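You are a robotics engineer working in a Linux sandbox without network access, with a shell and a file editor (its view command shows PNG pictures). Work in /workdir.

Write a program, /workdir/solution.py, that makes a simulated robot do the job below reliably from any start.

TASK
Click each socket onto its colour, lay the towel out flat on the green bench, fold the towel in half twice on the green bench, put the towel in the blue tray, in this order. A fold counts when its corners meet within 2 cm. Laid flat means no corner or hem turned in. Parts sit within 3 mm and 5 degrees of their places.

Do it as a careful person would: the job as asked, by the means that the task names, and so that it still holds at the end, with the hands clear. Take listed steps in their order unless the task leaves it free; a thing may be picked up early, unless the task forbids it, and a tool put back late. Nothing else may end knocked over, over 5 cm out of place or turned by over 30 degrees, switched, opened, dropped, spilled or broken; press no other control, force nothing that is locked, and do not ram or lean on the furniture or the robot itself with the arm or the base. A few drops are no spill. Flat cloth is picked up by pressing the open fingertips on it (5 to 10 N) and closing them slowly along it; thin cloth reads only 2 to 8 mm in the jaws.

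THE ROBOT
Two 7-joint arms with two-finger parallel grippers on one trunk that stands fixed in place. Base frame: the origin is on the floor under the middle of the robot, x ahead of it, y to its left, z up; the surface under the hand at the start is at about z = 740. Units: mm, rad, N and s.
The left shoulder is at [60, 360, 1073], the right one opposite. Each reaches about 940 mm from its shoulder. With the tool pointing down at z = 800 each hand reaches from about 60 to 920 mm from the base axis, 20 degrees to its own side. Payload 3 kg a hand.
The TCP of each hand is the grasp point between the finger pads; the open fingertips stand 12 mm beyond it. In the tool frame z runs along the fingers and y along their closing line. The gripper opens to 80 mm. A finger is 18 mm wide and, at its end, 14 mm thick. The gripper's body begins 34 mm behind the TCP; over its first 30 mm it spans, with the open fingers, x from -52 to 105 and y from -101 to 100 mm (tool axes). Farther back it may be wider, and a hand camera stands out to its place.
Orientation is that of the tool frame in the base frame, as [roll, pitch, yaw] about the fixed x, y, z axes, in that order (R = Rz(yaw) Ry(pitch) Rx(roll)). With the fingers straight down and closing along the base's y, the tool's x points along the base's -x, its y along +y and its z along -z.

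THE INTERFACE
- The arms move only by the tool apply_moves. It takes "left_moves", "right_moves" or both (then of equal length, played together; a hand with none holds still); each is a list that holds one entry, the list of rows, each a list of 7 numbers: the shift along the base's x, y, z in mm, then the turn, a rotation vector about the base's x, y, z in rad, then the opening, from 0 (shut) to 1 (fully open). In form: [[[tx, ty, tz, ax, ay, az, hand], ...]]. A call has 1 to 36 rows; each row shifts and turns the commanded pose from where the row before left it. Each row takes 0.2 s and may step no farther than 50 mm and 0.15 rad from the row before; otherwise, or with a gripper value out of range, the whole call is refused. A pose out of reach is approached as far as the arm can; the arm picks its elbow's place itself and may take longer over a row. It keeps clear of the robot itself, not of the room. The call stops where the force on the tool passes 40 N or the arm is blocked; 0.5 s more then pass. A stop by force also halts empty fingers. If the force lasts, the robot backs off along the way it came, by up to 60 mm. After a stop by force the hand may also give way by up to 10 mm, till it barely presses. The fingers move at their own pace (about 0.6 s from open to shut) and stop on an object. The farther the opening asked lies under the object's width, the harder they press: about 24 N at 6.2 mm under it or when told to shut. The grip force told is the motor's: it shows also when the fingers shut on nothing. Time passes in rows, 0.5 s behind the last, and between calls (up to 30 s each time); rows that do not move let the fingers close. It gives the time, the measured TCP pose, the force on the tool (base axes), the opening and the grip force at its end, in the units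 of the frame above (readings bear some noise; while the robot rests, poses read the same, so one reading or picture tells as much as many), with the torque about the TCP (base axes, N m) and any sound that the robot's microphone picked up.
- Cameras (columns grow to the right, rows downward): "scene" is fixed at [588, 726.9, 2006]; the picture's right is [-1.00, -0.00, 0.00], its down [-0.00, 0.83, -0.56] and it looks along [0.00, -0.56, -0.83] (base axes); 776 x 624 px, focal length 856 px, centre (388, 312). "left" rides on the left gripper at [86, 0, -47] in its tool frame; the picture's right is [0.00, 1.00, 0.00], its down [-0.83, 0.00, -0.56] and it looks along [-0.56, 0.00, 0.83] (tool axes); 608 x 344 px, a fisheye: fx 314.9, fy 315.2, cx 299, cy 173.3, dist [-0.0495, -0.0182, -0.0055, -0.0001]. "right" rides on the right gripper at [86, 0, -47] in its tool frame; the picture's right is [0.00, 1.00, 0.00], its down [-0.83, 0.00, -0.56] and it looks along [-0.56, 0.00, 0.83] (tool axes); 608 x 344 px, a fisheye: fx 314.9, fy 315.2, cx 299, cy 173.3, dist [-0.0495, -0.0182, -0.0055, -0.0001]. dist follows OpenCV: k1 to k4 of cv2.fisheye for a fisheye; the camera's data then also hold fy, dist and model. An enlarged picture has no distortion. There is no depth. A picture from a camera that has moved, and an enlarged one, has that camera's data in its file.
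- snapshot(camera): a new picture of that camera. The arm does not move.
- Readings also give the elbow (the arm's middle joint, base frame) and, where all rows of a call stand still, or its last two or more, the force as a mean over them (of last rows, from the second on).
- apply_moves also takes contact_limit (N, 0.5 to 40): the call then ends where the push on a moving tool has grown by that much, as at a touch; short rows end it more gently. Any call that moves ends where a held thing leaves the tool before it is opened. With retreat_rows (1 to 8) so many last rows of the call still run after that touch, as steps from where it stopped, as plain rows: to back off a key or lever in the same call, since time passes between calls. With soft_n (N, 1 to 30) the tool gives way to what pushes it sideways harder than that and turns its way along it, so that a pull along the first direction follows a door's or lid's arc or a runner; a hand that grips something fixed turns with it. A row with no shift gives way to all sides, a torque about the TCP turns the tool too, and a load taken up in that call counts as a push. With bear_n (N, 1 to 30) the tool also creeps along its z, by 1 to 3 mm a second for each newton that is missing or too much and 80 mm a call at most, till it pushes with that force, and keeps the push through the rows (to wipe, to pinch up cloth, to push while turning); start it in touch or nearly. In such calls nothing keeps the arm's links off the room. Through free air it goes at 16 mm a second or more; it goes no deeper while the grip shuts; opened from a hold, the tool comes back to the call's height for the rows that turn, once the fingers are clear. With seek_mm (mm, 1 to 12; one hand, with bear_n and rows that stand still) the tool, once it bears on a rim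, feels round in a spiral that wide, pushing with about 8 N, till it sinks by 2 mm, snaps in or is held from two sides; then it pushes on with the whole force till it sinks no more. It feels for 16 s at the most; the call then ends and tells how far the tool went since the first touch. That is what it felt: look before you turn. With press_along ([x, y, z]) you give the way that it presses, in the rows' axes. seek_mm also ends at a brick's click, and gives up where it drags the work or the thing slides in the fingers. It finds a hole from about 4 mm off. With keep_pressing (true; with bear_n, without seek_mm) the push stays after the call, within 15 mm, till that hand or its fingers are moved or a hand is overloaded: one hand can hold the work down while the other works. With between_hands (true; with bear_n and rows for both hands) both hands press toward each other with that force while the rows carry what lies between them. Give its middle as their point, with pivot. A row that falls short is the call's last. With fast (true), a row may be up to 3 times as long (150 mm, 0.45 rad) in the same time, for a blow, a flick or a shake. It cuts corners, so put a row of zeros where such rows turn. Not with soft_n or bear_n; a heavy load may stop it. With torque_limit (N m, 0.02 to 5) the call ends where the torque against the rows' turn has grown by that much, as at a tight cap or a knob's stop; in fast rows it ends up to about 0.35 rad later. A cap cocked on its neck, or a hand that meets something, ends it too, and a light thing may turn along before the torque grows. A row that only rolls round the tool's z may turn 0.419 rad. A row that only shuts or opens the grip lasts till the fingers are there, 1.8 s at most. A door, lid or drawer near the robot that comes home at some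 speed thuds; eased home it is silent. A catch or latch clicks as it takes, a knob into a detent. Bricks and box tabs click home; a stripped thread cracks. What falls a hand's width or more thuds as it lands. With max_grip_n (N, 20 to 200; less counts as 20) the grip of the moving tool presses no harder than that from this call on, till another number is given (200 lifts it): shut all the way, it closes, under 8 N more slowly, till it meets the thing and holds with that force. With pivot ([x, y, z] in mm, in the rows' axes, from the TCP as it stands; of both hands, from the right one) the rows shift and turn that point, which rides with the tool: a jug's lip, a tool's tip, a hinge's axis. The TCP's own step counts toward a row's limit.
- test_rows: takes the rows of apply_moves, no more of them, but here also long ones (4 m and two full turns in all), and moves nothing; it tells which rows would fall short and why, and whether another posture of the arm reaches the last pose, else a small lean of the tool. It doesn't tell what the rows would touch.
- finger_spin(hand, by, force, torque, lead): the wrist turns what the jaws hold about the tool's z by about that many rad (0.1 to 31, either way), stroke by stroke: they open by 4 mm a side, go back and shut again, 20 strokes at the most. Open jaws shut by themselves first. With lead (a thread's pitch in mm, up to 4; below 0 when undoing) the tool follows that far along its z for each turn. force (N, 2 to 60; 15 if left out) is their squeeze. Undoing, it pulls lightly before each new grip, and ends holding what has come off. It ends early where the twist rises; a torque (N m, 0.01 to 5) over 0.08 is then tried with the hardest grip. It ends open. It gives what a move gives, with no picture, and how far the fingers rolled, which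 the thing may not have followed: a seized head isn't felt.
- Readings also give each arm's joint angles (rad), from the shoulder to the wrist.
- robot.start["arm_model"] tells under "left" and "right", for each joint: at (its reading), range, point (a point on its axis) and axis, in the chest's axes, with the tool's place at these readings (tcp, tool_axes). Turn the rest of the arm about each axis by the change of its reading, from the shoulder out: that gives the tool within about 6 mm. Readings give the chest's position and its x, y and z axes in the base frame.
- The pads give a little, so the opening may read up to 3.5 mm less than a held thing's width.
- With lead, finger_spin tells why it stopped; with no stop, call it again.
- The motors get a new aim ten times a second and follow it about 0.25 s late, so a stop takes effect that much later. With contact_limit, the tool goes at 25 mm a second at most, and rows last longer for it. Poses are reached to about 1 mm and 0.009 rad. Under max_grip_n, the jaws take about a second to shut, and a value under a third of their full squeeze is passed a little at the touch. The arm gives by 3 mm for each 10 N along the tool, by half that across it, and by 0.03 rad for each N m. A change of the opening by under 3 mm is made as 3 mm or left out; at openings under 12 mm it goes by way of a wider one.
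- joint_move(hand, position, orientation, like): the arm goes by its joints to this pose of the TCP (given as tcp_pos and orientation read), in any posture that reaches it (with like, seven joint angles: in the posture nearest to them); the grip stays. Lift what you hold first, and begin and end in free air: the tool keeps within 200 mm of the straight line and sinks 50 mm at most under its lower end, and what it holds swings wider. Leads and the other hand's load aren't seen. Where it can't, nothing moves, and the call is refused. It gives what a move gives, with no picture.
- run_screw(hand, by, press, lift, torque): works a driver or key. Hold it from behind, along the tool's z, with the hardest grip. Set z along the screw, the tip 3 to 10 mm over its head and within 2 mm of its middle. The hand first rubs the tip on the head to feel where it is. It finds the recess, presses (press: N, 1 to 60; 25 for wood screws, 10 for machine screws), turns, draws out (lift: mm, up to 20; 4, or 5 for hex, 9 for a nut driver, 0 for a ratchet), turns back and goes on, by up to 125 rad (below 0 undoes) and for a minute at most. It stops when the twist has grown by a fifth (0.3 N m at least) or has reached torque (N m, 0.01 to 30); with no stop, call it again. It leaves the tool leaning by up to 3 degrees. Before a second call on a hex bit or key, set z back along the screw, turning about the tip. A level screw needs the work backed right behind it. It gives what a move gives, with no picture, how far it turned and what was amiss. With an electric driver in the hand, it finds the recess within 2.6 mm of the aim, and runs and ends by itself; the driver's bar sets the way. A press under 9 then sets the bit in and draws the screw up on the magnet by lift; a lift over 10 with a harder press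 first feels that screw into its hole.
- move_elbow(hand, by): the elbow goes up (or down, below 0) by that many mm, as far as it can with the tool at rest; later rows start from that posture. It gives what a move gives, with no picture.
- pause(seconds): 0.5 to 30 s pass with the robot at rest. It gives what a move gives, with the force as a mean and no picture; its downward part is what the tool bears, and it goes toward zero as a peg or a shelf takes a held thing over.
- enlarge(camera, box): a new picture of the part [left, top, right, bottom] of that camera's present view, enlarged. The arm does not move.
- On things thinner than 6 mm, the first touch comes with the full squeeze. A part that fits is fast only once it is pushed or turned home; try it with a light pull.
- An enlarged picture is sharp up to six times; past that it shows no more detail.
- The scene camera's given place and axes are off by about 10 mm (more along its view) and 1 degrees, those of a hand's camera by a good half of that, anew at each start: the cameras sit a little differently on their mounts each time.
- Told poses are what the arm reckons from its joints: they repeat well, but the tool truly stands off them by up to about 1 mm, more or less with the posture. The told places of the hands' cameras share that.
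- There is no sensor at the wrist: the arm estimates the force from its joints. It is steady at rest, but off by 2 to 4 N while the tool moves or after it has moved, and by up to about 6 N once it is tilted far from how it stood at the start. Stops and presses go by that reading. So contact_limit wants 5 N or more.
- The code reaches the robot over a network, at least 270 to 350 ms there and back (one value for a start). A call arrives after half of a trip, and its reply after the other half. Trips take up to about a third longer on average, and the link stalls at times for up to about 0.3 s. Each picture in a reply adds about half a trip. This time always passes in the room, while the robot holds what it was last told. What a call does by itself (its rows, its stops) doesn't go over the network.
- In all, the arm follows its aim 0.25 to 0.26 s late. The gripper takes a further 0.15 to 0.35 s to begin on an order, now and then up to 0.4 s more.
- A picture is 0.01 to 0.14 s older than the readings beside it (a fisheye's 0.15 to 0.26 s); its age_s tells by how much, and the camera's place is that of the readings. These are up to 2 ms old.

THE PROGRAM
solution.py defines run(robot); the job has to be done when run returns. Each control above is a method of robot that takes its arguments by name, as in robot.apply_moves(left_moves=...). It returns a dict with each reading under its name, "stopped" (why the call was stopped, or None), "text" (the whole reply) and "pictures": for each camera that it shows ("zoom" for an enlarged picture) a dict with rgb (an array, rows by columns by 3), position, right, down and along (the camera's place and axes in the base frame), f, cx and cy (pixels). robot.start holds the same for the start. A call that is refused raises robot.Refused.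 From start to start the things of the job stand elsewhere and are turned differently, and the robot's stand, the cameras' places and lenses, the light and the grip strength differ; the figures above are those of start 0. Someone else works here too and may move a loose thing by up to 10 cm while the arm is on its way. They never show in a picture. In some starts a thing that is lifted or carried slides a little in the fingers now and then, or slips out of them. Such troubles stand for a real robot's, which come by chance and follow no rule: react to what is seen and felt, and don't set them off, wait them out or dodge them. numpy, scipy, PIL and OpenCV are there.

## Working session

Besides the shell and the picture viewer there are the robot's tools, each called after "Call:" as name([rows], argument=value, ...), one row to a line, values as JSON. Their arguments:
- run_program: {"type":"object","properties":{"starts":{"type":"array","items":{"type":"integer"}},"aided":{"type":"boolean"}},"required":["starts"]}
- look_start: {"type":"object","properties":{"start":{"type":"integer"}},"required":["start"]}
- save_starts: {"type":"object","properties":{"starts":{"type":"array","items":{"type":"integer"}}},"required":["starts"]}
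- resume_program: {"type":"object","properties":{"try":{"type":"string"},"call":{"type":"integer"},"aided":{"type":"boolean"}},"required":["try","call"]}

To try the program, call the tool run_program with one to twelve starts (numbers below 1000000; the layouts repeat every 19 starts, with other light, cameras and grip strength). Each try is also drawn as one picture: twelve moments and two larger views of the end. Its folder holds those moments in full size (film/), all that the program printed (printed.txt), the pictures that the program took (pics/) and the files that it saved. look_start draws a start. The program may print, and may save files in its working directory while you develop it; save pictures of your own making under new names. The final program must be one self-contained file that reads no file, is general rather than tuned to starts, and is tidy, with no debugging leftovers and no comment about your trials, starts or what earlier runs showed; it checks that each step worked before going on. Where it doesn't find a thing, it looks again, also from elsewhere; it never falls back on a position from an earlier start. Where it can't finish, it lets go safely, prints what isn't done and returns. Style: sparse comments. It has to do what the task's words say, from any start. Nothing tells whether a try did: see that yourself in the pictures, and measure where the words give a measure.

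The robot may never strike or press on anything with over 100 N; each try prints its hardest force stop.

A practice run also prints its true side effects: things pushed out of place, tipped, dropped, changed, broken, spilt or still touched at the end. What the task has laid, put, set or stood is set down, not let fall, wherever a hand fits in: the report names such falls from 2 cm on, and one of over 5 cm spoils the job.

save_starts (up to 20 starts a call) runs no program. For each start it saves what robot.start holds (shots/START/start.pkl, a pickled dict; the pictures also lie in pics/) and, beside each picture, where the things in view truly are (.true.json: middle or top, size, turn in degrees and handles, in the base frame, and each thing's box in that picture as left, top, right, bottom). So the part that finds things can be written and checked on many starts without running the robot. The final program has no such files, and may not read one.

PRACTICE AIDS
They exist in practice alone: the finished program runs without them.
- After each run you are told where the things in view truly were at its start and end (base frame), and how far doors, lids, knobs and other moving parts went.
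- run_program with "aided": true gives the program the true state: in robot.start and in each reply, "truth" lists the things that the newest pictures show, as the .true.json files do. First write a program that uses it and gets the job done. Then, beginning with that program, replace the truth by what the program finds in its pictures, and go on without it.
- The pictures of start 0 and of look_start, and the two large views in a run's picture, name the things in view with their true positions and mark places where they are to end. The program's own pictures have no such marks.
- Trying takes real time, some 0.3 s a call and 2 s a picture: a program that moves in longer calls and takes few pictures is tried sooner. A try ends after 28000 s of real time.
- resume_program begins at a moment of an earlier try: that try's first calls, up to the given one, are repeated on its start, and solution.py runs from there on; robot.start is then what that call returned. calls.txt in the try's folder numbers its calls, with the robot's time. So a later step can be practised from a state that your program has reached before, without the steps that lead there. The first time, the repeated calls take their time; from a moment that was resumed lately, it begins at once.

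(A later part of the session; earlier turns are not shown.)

View /workdir/dev/v.png

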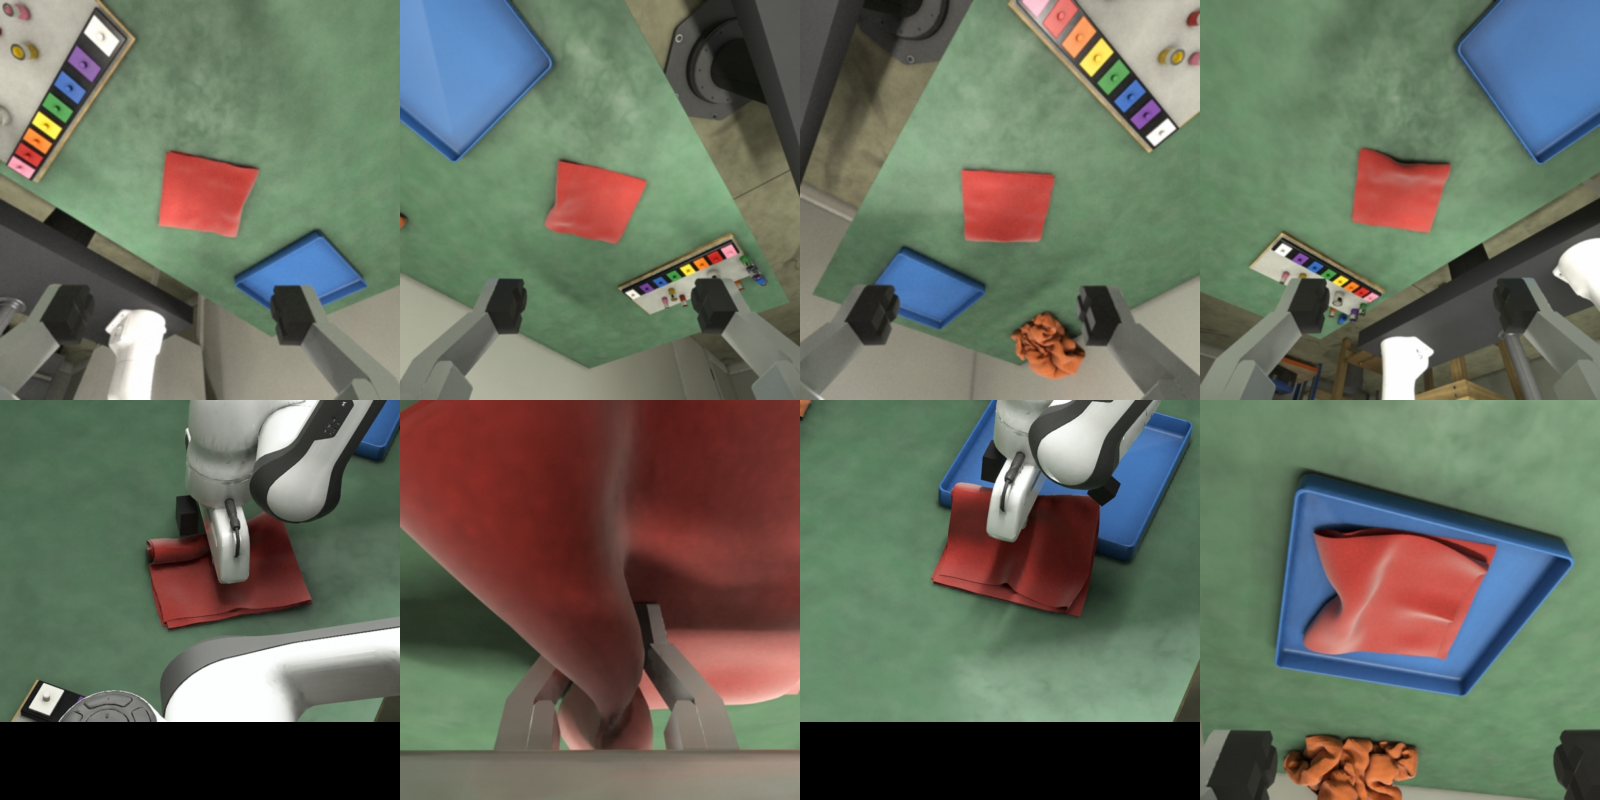

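```bash
cd /workdir; for s in 401 409 383; do echo == $s; sed -n '/^bench/,$p' runs/057_start$s/log.txt | grep -E "^STATE|^##|^TROUBLE|^taut|^pinched|^STRAY|^MOVED" | cut -c1-210; done
```

```text
== 401
STATE 0.69 open 0.70 z [1, 1, 7, 26] d [207, 364, 366, 283, 299, 488] [382.4,369.6,217.1,378.6] [20.3,18.5,18.8,90.6] [4.8,8.7,76.1,35.7] [2.0,3.6,83.4,0.0]
## drag right [558.0,-380.0] [80.0,0.0]
STATE 0.80 open 0.81 z [1, 1, 7, 26] d [249, 371, 346, 289, 356, 501] [367.5,363.9,353.3,265.9] [6.7,6.1,15.0,4.5] [4.2,3.3,13.6,12.9] [3.4,4.0,71.6,20.4]
## by one right [279.4,-418.1] 0.90 2:1
pinched (2.80)
STATE 0.43 open 0.46 z [1, 1, 1, 7] d [168, 244, 276, 135, 408, 33] [452.5,123.4,422.8,188.3] [60.3,56.2,41.5,36.5] [37.2,43.7,14.0,33.7] [0.0,0.0,19.5,22.9]
## by one right [556.1,-250.4] 0.30 3:98
pinched (2.10)
STATE 0.30 open 0.34 z [1, 1, 1, 1] d [43, 170, 107, 263, 158, 268] [366.4,144.0,308.5,150.5] [24.7,20.5,69.6,30.7] [9.1,50.4,41.0,12.6] [1.6,21.2,0.0,3.0]
## by one right [588.0,-274.0] 0.47 3:21
pinched (2.90)
STATE 0.39 open 0.40 z [2, 1, 1, 3] d [164, 137, 307, 213, 95, 346] [363.1,116.6,364.4,230.8] [41.0,5.5,28.1,46.7] [35.1,9.0,48.2,70.5] [10.6,41.5,6.8,0.0]
## by one right [613.7,-338.8] 0.86 2:1
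pinched (2.40)
STATE 0.33 open 0.36 z [1, 1, 1, 20] d [236, 207, 346, 96, 439, 144] [428.3,67.1,415.3,172.3] [41.9,0.2,3.0,74.3] [16.2,0.0,37.9,50.4] [0.0,4.5,30.5,0.0]
## by one right [662.0,-396.5] 0.72 3:127
pinched (1.90)
STATE 0.29 open 0.32 z [8, 1, 1, 15] d [139, 130, 289, 158, 227, 266] [365.6,120.7,365.3,134.5] [25.8,19.1,42.1,26.8] [21.2,34.4,30.3,56.2] [14.6,22.8,7.0,4.1]
## spread -1 (([562.3,-229.8] 0.42 1:81) ([362.6,-534.0] 0.27 3:114))
pinched (3.20 6.80)
taut 302.70 (3.20 6.60)
STATE 0.48 open 0.49 z [4, 1, 1, 1] d [360, 159, 307, 102, 287, 332] [220.3,303.0,175.1,380.4] [20.7,0.7,21.6,9.4] [18.0,9.3,16.2,5.5] [65.1,1.6,21.2,30.6]
## by one right [555.5,-242.0] 0.64 2:1
pinched (2.30)
STATE 0.30 open 0.33 z [1, 1, 2, 9] d [138, 251, 292, 108, 384, 89] [405.1,53.1,375.7,200.7] [42.0,17.0,14.5,53.7] [25.7,15.4,32.9,62.3] [8.5,8.9,14.7,0.0]
## spread -1 (([622.9,-282.1] 0.72 0:2) ([364.9,-483.8] 0.19 2:77))
pinched (2.30 3.60)
taut 398.50 (2.20 2.60)
STATE 0.40 open 0.42 z [17, 5, 1, 1] d [280, 286, 284, 272, 501, 13] [152.3,495.8,138.5,497.0] [103.3,22.0,40.1,61.3] [47.8,74.0,52.1,71.7] [0.0,27.2,13.2,0.0]
## spread 1 (([379.4,-129.9] 0.38 0:6) ([439.9,-507.4] 0.02 2:126))
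pinched (3.30 2.50)
taut 347.30 (3.20 2.40)
STATE 0.59 open 0.60 z [3, 1, 1, 2] d [274, 334, 113, 341, 439, 223] [264.5,223.3,436.9,275.4] [0.9,29.0,47.0,14.8] [13.3,27.6,17.1,12.9] [23.8,6.5,6.5,12.6]
## by one right [730.9,-150.2] 0.60 0:1
pinched (4.00)
STATE 0.28 open 0.30 z [15, 31, 1, 21] d [227, 119, 139, 198, 335, 33] [368.2,163.7,291.1,98.6] [34.7,24.4,43.9,5.9] [23.6,27.9,33.4,8.1] [3.7,18.6,0.0,23.7]
## spread 1 (([524.5,-228.4] 0.72 2:13) ([420.9,-555.2] 0.44 0:12))
pinched (3.10 2.40)
taut 300.40 (3.00 2.30)
STATE 0.74 open 0.74 z [21, 8, 1, 1] d [356, 370, 238, 243, 481, 256] [370.4,367.3,367.0,362.3] [31.2,6.8,12.5,169.6] [15.0,3.3,119.8,119.6] [3.1,5.4,22.0,2.8]
== 409
STATE 0.43 open 0.46 z [1, 1, 1, 16] d [165, 129, 323, 249, 143, 407] [386.1,185.7,358.8,195.4] [69.9,76.7,33.2,14.5] [52.3,56.7,11.3,50.8] [0.0,0.0,64.5,20.7]
## by one right [452.4,-54.7] 0.90 1:2
pinched (2.40)
STATE 0.52 open 0.54 z [1, 1, 1, 1] d [371, 200, 256, 267, 176, 410] [444.6,99.6,479.1,318.4] [3.9,16.6,48.2,151.2] [10.8,41.1,93.6,94.5] [47.9,17.3,0.0,0.0]
## spread 1 (([492.8,34.9] 0.31 3:43) ([688.4,-197.5] 0.50 0:2))
pinched (2.70 2.70)
taut 250.10 (2.70 2.70)
STATE 0.93 open 0.93 z [9, 3, 4, 1] d [355, 375, 295, 295, 505, 418] [377.5,353.3,355.7,372.4] [3.3,5.5,3.6,59.4] [3.0,1.7,43.6,40.3] [5.5,3.8,29.0,0.0]
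## spread -1 (([422.2,64.3] 1.00 2:2) ([385.5,-306.1] 1.00 1:2))
pinched (3.80 2.40)
taut 227.82 (2.40 2.40)
STATE 0.98 open 0.96 z [1, 1, 1, 6] d [372, 353, 368, 365, 517, 513] [374.6,369.9,370.2,355.9] [1.5,8.1,4.9,4.4] [1.2,1.3,1.2,5.4] [0.7,5.4,1.8,6.6]
## spread -1 (([372.3,1.6] 1.00 3:1) ([377.7,-360.1] 1.00 0:1))
pinched (2.40 2.40)
taut 214.00 (2.40 2.40)
STATE 0.99 open 0.98 z [1, 2, 1, 1] d [374, 375, 371, 351, 519, 520] [375.6,375.9,373.3,355.4] [3.0,6.5,4.3,1.4] [1.04,2.08,1.41,2.68] [3.95,3.35,3.92,3.35]
## spread -1 (([374.1,15.2] 1.00 2:2) ([378.7,-355.2] 1.00 1:1))
pinched (2.70 2.20)
taut 226.82 (2.70 2.20)
STATE 0.96 open 0.95 z [1, 2, 1, 6] d [372, 356, 370, 352, 516, 509] [373.4,356.8,370.6,356.7] [2.1,4.2,4.2,4.1] [1.89,1.6,1.47,3.5] [1.0,4.9,2.1,7.7]
## spread -1 (([369.4,-6.2] 1.00 3:1) ([376.3,-356.1] 1.00 0:0))
pinched (2.40 2.40)
taut 209.12 (2.40 2.40)
STATE 0.92 open 0.91 z [2, 1, 1, 1] d [376, 336, 375, 325, 502, 498] [340.0,370.9,342.2,375.0] [3.3,4.6,10.2,6.0] [2.0,3.9,5.1,2.8] [2.7,4.9,7.1,5.5]
## spread -1 (([384.9,25.9] 1.00 2:2) ([377.1,-307.6] 1.00 1:4))
pinched (2.40 2.70)
taut 193.80 (2.40 2.40)
STATE 0.94 open 0.94 z [1, 2, 1, 5] d [373, 313, 375, 372, 516, 496] [379.9,364.0,324.3,378.0] [7.0,10.8,9.5,1.3] [4.3,2.7,9.5,1.4] [5.2,2.5,13.4,1.8]
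## by one right [768.5,-21.2] 0.78 2:2
pinched (2.40)
STATE 0.43 open 0.46 z [17, 1, 3, 1] d [164, 283, 224, 230, 446, 86] [449.6,211.8,452.5,119.1] [0.7,39.1,107.3,49.4] [34.5,69.7,70.4,37.6] [15.2,7.0,0.0,0.0]
## spread 1 (([591.6,4.2] 0.32 0:7) ([569.5,-349.4] 0.07 3:151))
pinched (2.40 3.00)
taut 336.90 (2.40 3.00)
STATE 0.75 open 0.75 z [1, 4, 47, 1] d [373, 329, 172, 336, 501, 275] [374.9,396.0,392.3,259.9] [4.5,4.7,57.6,116.2] [2.8,21.1,53.8,95.5] [4.1,8.7,38.8,0.0]
## spread -1 (([739.7,23.3] 0.74 0:2) ([402.8,-135.2] 0.63 1:1))
pinched (2.70 2.40)
taut 281.51 (2.40 2.40)
STATE 0.91 open 0.91 z [8, 9, 1, 1] d [342, 367, 372, 310, 491, 491] [335.7,373.5,340.0,366.2] [1.3,5.1,4.8,5.6] [0.9,2.5,1.1,22.9] [23.0,8.3,3.2,5.4]
## spread -1 (([379.5,-10.7] 1.00 3:1) ([398.5,-379.1] 1.00 2:1))
pinched (2.20 1.90)
taut 223.01 (2.20 1.90)
STATE 0.97 open 0.97 z [1, 1, 1, 2] d [370, 369, 300, 314, 526, 419] [378.4,374.0,359.9,367.2] [3.4,8.3,4.9,45.9] [1.6,1.2,33.5,29.9] [4.0,7.0,2.6,0.0]
## spread -1 (([398.3,53.2] 1.00 0:1) ([373.6,-315.4] 1.00 1:1))
pinched (1.90 2.40)
taut 215.50 (1.90 1.60)
STATE 0.94 open 0.93 z [13, 1, 1, 1] d [325, 329, 348, 369, 519, 447] [356.7,366.3,359.8,369.6] [3.0,6.1,44.0,3.5] [8.4,36.1,28.7,1.4] [5.6,5.5,2.8,17.8]
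## spread -1 (([401.1,34.5] 0.51 3:1) ([356.2,-310.0] 0.67 2:3))
pinched (2.70 2.40)
taut 214.31 (2.70 2.40)
STATE 0.98 open 0.97 z [1, 1, 1, 1] d [363, 369, 289, 358, 523, 447] [374.5,377.9,372.7,359.3] [34.6,5.3,11.8,3.9] [32.0,3.1,1.5,32.0] [6.9,3.5,11.0,8.7]
## spread -1 (([371.0,21.1] 1.00 0:0) ([381.1,-342.9] 1.00 1:2))
pinched (0.00 2.20)
pinched (2.40)
taut 231.52 (2.40 2.20)
STATE 0.91 open 0.90 z [6, 18, 1, 1] d [351, 351, 371, 301, 476, 495] [378.6,338.9,361.1,338.8] [5.0,7.8,6.7,1.8] [1.9,1.8,21.2,0.9] [5.2,2.2,7.6,4.1]
## spread 1 (([745.7,12.6] 0.71 0:34) ([751.4,-335.1] 0.32 1:3))
pinched (4.90 1.90)
taut 212.70 (4.90 1.90)
STATE 0.91 open 0.90 z [5, 20, 1, 1] d [351, 343, 367, 306, 481, 486] [372.3,339.4,367.8,334.4] [4.3,6.0,12.5,3.0] [2.0,3.1,11.5,0.9] [6.4,3.7,11.0,15.2]
== 383
STATE 0.19 open 0.21 z [1, 5, 1, 1] d [112, 117, 192, 112, 130, 222] [189.6,192.3,190.7,98.5] [1.0,35.6,9.1,10.8] [13.8,12.1,18.9,11.4] [15.0,7.2,0.5,19.2]
## by one right [367.1,-241.6] 0.90 3:1
pinched (2.80)
STATE 0.38 open 0.40 z [1, 1, 1, 1] d [320, 187, 291, 183, 134, 453] [437.7,155.2,399.5,148.9] [36.5,0.0,79.1,40.6] [29.9,65.9,61.6,31.2] [3.6,5.3,0.0,0.0]
## spread 1 (([603.2,-5.5] 0.94 1:2) ([555.7,-331.7] 0.66 0:35))
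pinched (2.80 3.20)
taut 257.31 (2.80 3.20)
STATE 0.91 open 0.90 z [1, 1, 1, 1] d [342, 345, 376, 300, 471, 491] [366.5,378.3,327.8,358.3] [22.9,5.6,4.8,5.6] [4.9,2.6,1.8,14.5] [20.2,2.5,0.9,22.3]
## spread -1 (([378.6,-33.4] 1.00 2:2) ([418.9,-403.3] 1.00 3:1))
pinched (2.50 2.50)
taut 220.20 (2.50 2.50)
STATE 0.98 open 0.96 z [1, 13, 1, 14] d [364, 372, 351, 371, 521, 510] [377.4,370.1,368.4,356.6] [1.3,9.5,4.7,4.9] [1.6,4.8,1.5,3.0] [4.0,18.0,1.5,16.1]
## spread -1 (([376.3,-17.8] 1.00 1:3) ([377.0,-378.4] 1.00 0:1))
pinched (2.50 2.50)
taut 206.71 (2.50 2.50)
STATE 0.99 open 0.98 z [1, 20, 1, 1] d [306, 313, 370, 374, 523, 430] [375.2,374.8,372.9,372.7] [53.5,1.5,4.0,7.8] [37.7,1.0,2.1,37.3] [0.0,3.22,0.88,1.08]
## spread -1 (([371.1,-7.9] 1.00 2:1) ([392.9,-376.9] 1.00 3:3))
pinched (2.50 2.50)
taut 222.21 (2.50 2.50)
STATE 0.98 open 0.96 z [1, 18, 1, 14] d [364, 367, 350, 371, 519, 507] [377.0,373.9,368.9,356.5] [2.0,12.6,7.6,5.8] [2.1,6.3,2.0,3.3] [2.1,20.2,2.3,17.2]
## spread -1 (([376.4,-23.2] 1.00 1:4) ([381.7,-383.4] 1.00 0:1))
pinched (2.80 2.50)
taut 210.11 (2.50 2.50)
STATE 0.99 open 0.97 z [1, 19, 1, 1] d [303, 313, 372, 376, 523, 428] [376.1,375.0,368.2,375.1] [3.7,4.0,6.9,51.6] [1.0,1.7,36.6,35.4] [2.6,1.1,2.65,0.0]
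## spread -1 (([377.6,13.9] 1.00 2:3) ([377.0,-356.0] 1.00 3:2))
pinched (2.50 2.80)
taut 221.70 (2.50 2.80)
STATE 0.98 open 0.96 z [7, 17, 1, 14] d [364, 369, 352, 370, 519, 509] [377.3,373.7,367.7,357.6] [0.8,12.8,5.5,6.2] [2.1,7.3,1.6,3.7] [4.5,20.5,4.8,18.3]
## spread -1 (([376.2,-19.4] 1.00 1:3) ([382.0,-380.8] 1.00 0:0))
pinched (2.00 2.50)
taut 220.70 (2.00 2.50)
STATE 0.99 open 0.98 z [1, 18, 1, 1] d [305, 313, 373, 376, 527, 427] [373.0,377.3,375.3,367.5] [51.1,3.1,4.9,2.5] [36.4,0.7,1.2,36.1] [0.0,2.62,1.32,1.25]
## spread -1 (([360.0,6.4] 1.00 2:3) ([374.2,-364.2] 1.00 3:2))
pinched (2.80 2.50)
taut 224.52 (2.50 2.50)
STATE 0.99 open 0.96 z [1, 14, 1, 13] d [369, 370, 352, 373, 522, 513] [375.3,376.0,369.3,357.0] [2.5,8.4,5.0,4.0] [1.3,4.1,1.2,3.8] [2.4,18.4,2.9,16.4]
## spread -1 (([373.9,-18.0] 1.00 1:3) ([380.2,-383.9] 1.00 0:1))
pinched (2.20 2.50)
taut 220.22 (2.20 2.50)
STATE 1.00 open 0.98 z [1, 1, 1, 1] d [350, 376, 371, 374, 524, 517] [375.8,374.2,365.8,372.2] [3.9,3.8,4.1,8.5] [1.85,1.35,2.77,2.15] [3.9,1.1,1.6,4.9]
## fold 1
pinched (2.50 2.50)
STATE 0.50 open 0.51 z [2, 2, 1, 1] d [358, 13, 371, 5, 370, 359] [183.2,378.7,182.3,371.0] [2.6,8.4,2.7,2.3] [0.42,3.14,0.44,2.12] [3.0,25.8,18.6,4.7]
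## fold 2
pinched (6.00)
STATE 0.25 open 0.26 z [1, 5, 3, 1] d [4, 10, 3, 11, 11, 11] [191.4,181.5,185.3,183.1] [5.5,6.1,2.5,3.8] [0.28,0.69,1.23,1.78] [5.6,17.4,20.1,27.6]
## tow
```

```bash
cd /workdir; ls; wc -l src/*; cat dev/build.sh; cat src/10_head.py
```

```text
dev
pics
runs
shots
solution.py
src
start0
    89 src/10_head.py
   168 src/20_view.py
   157 src/30_rail.py
   128 src/40_sockets.py
   206 src/50_arms.py
   468 src/60_socket_job.py
   126 src/70_cloth.py
    88 src/75_tray.py
   565 src/80_towel_job.py
    19 src/90_run.py
  2014 total
#!/bin/bash
# build.sh [experiment.py] -> development build with hooks;  build.sh final -> clean file
cd /workdir
if [ "$1" = final ]; then cat src/[0-9]*.py | grep -v '^ *note(' > solution.py; else cat src/[0-9]*.py $1 dev/hooks.py > solution.py; fi
python3 -c "import ast;ast.parse(open('solution.py').read())" && wc -l solution.py
"""Clicks the sockets onto their rail, then spreads the towel, folds it twice and lays it in the tray.

Units are mm, rad and N in the robot's base frame.
"""
from itertools import islice, permutations, product, zip_longest

import cv2
import numpy as np
from scipy.ndimage import gaussian_filter1d, minimum_filter1d
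from scipy.optimize import least_squares
from scipy.spatial.transform import Rotation

HANDS = ("left", "right")
SIDE = {"left": 1, "right": -1}
BENCH = 740.0
UP = np.array([0.0, 0.0, 1.0])
DOWN = np.diag([-1.0, 1.0, -1.0])
SQUARE = np.array([[1.0, 1], [-1, 1], [-1, -1], [1, -1]])


class Trouble(Exception):
    """A step did not work out; it may be tried again."""


def other_hand(hand):
    return HANDS[hand == "left"]


def rot(vector):
    return Rotation.from_rotvec(vector).as_matrix()


def rotvec(matrix):
    return Rotation.from_matrix(matrix).as_rotvec()


def tool(yaw=0.0, pitch=0.0):
    """Fingers down, turned by yaw; a positive pitch lifts the camera."""
    return rot([0, 0, yaw]) @ rot([0, pitch, 0]) @ DOWN


def norm(v):
    return float(np.linalg.norm(v))


def unit(v):
    v = np.asarray(v, float)
    return v / (np.linalg.norm(v, axis=-1, keepdims=True) + 1e-12)


def at(xy, z):
    return np.array([xy[0], xy[1], z], float)


def heading(v):
    return float(np.arctan2(v[1], v[0]))


def way(angle):
    return np.array([np.cos(angle), np.sin(angle)])


def across(v):
    return np.array([-v[1], v[0]])


def wrap(angle):
    return (angle + np.pi) % (2 * np.pi) - np.pi


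def frame_along(z, x=(1.0, 0.0, 0.0)):
    """A frame with the given z axis whose x axis is as near to x as can be."""
    z = unit(z)
    y = np.cross(z, x)
    if norm(y) < 1e-6:
        y = np.cross(z, [0, 1.0, 0])
    y = unit(y)
    return np.column_stack([np.cross(y, z), y, z])


def turn_between(a, b):
    """The least turn, as a rotation vector, that takes direction a to direction b."""
    return unit(np.cross(a, b)) * np.arccos(np.clip(a @ b, -1, 1))


def box_corners(low, high):
    return np.array([[x, y, z] for x in (low[0], high[0]) for y in (low[1], high[1]) for z in (low[2], high[2])], float)
```

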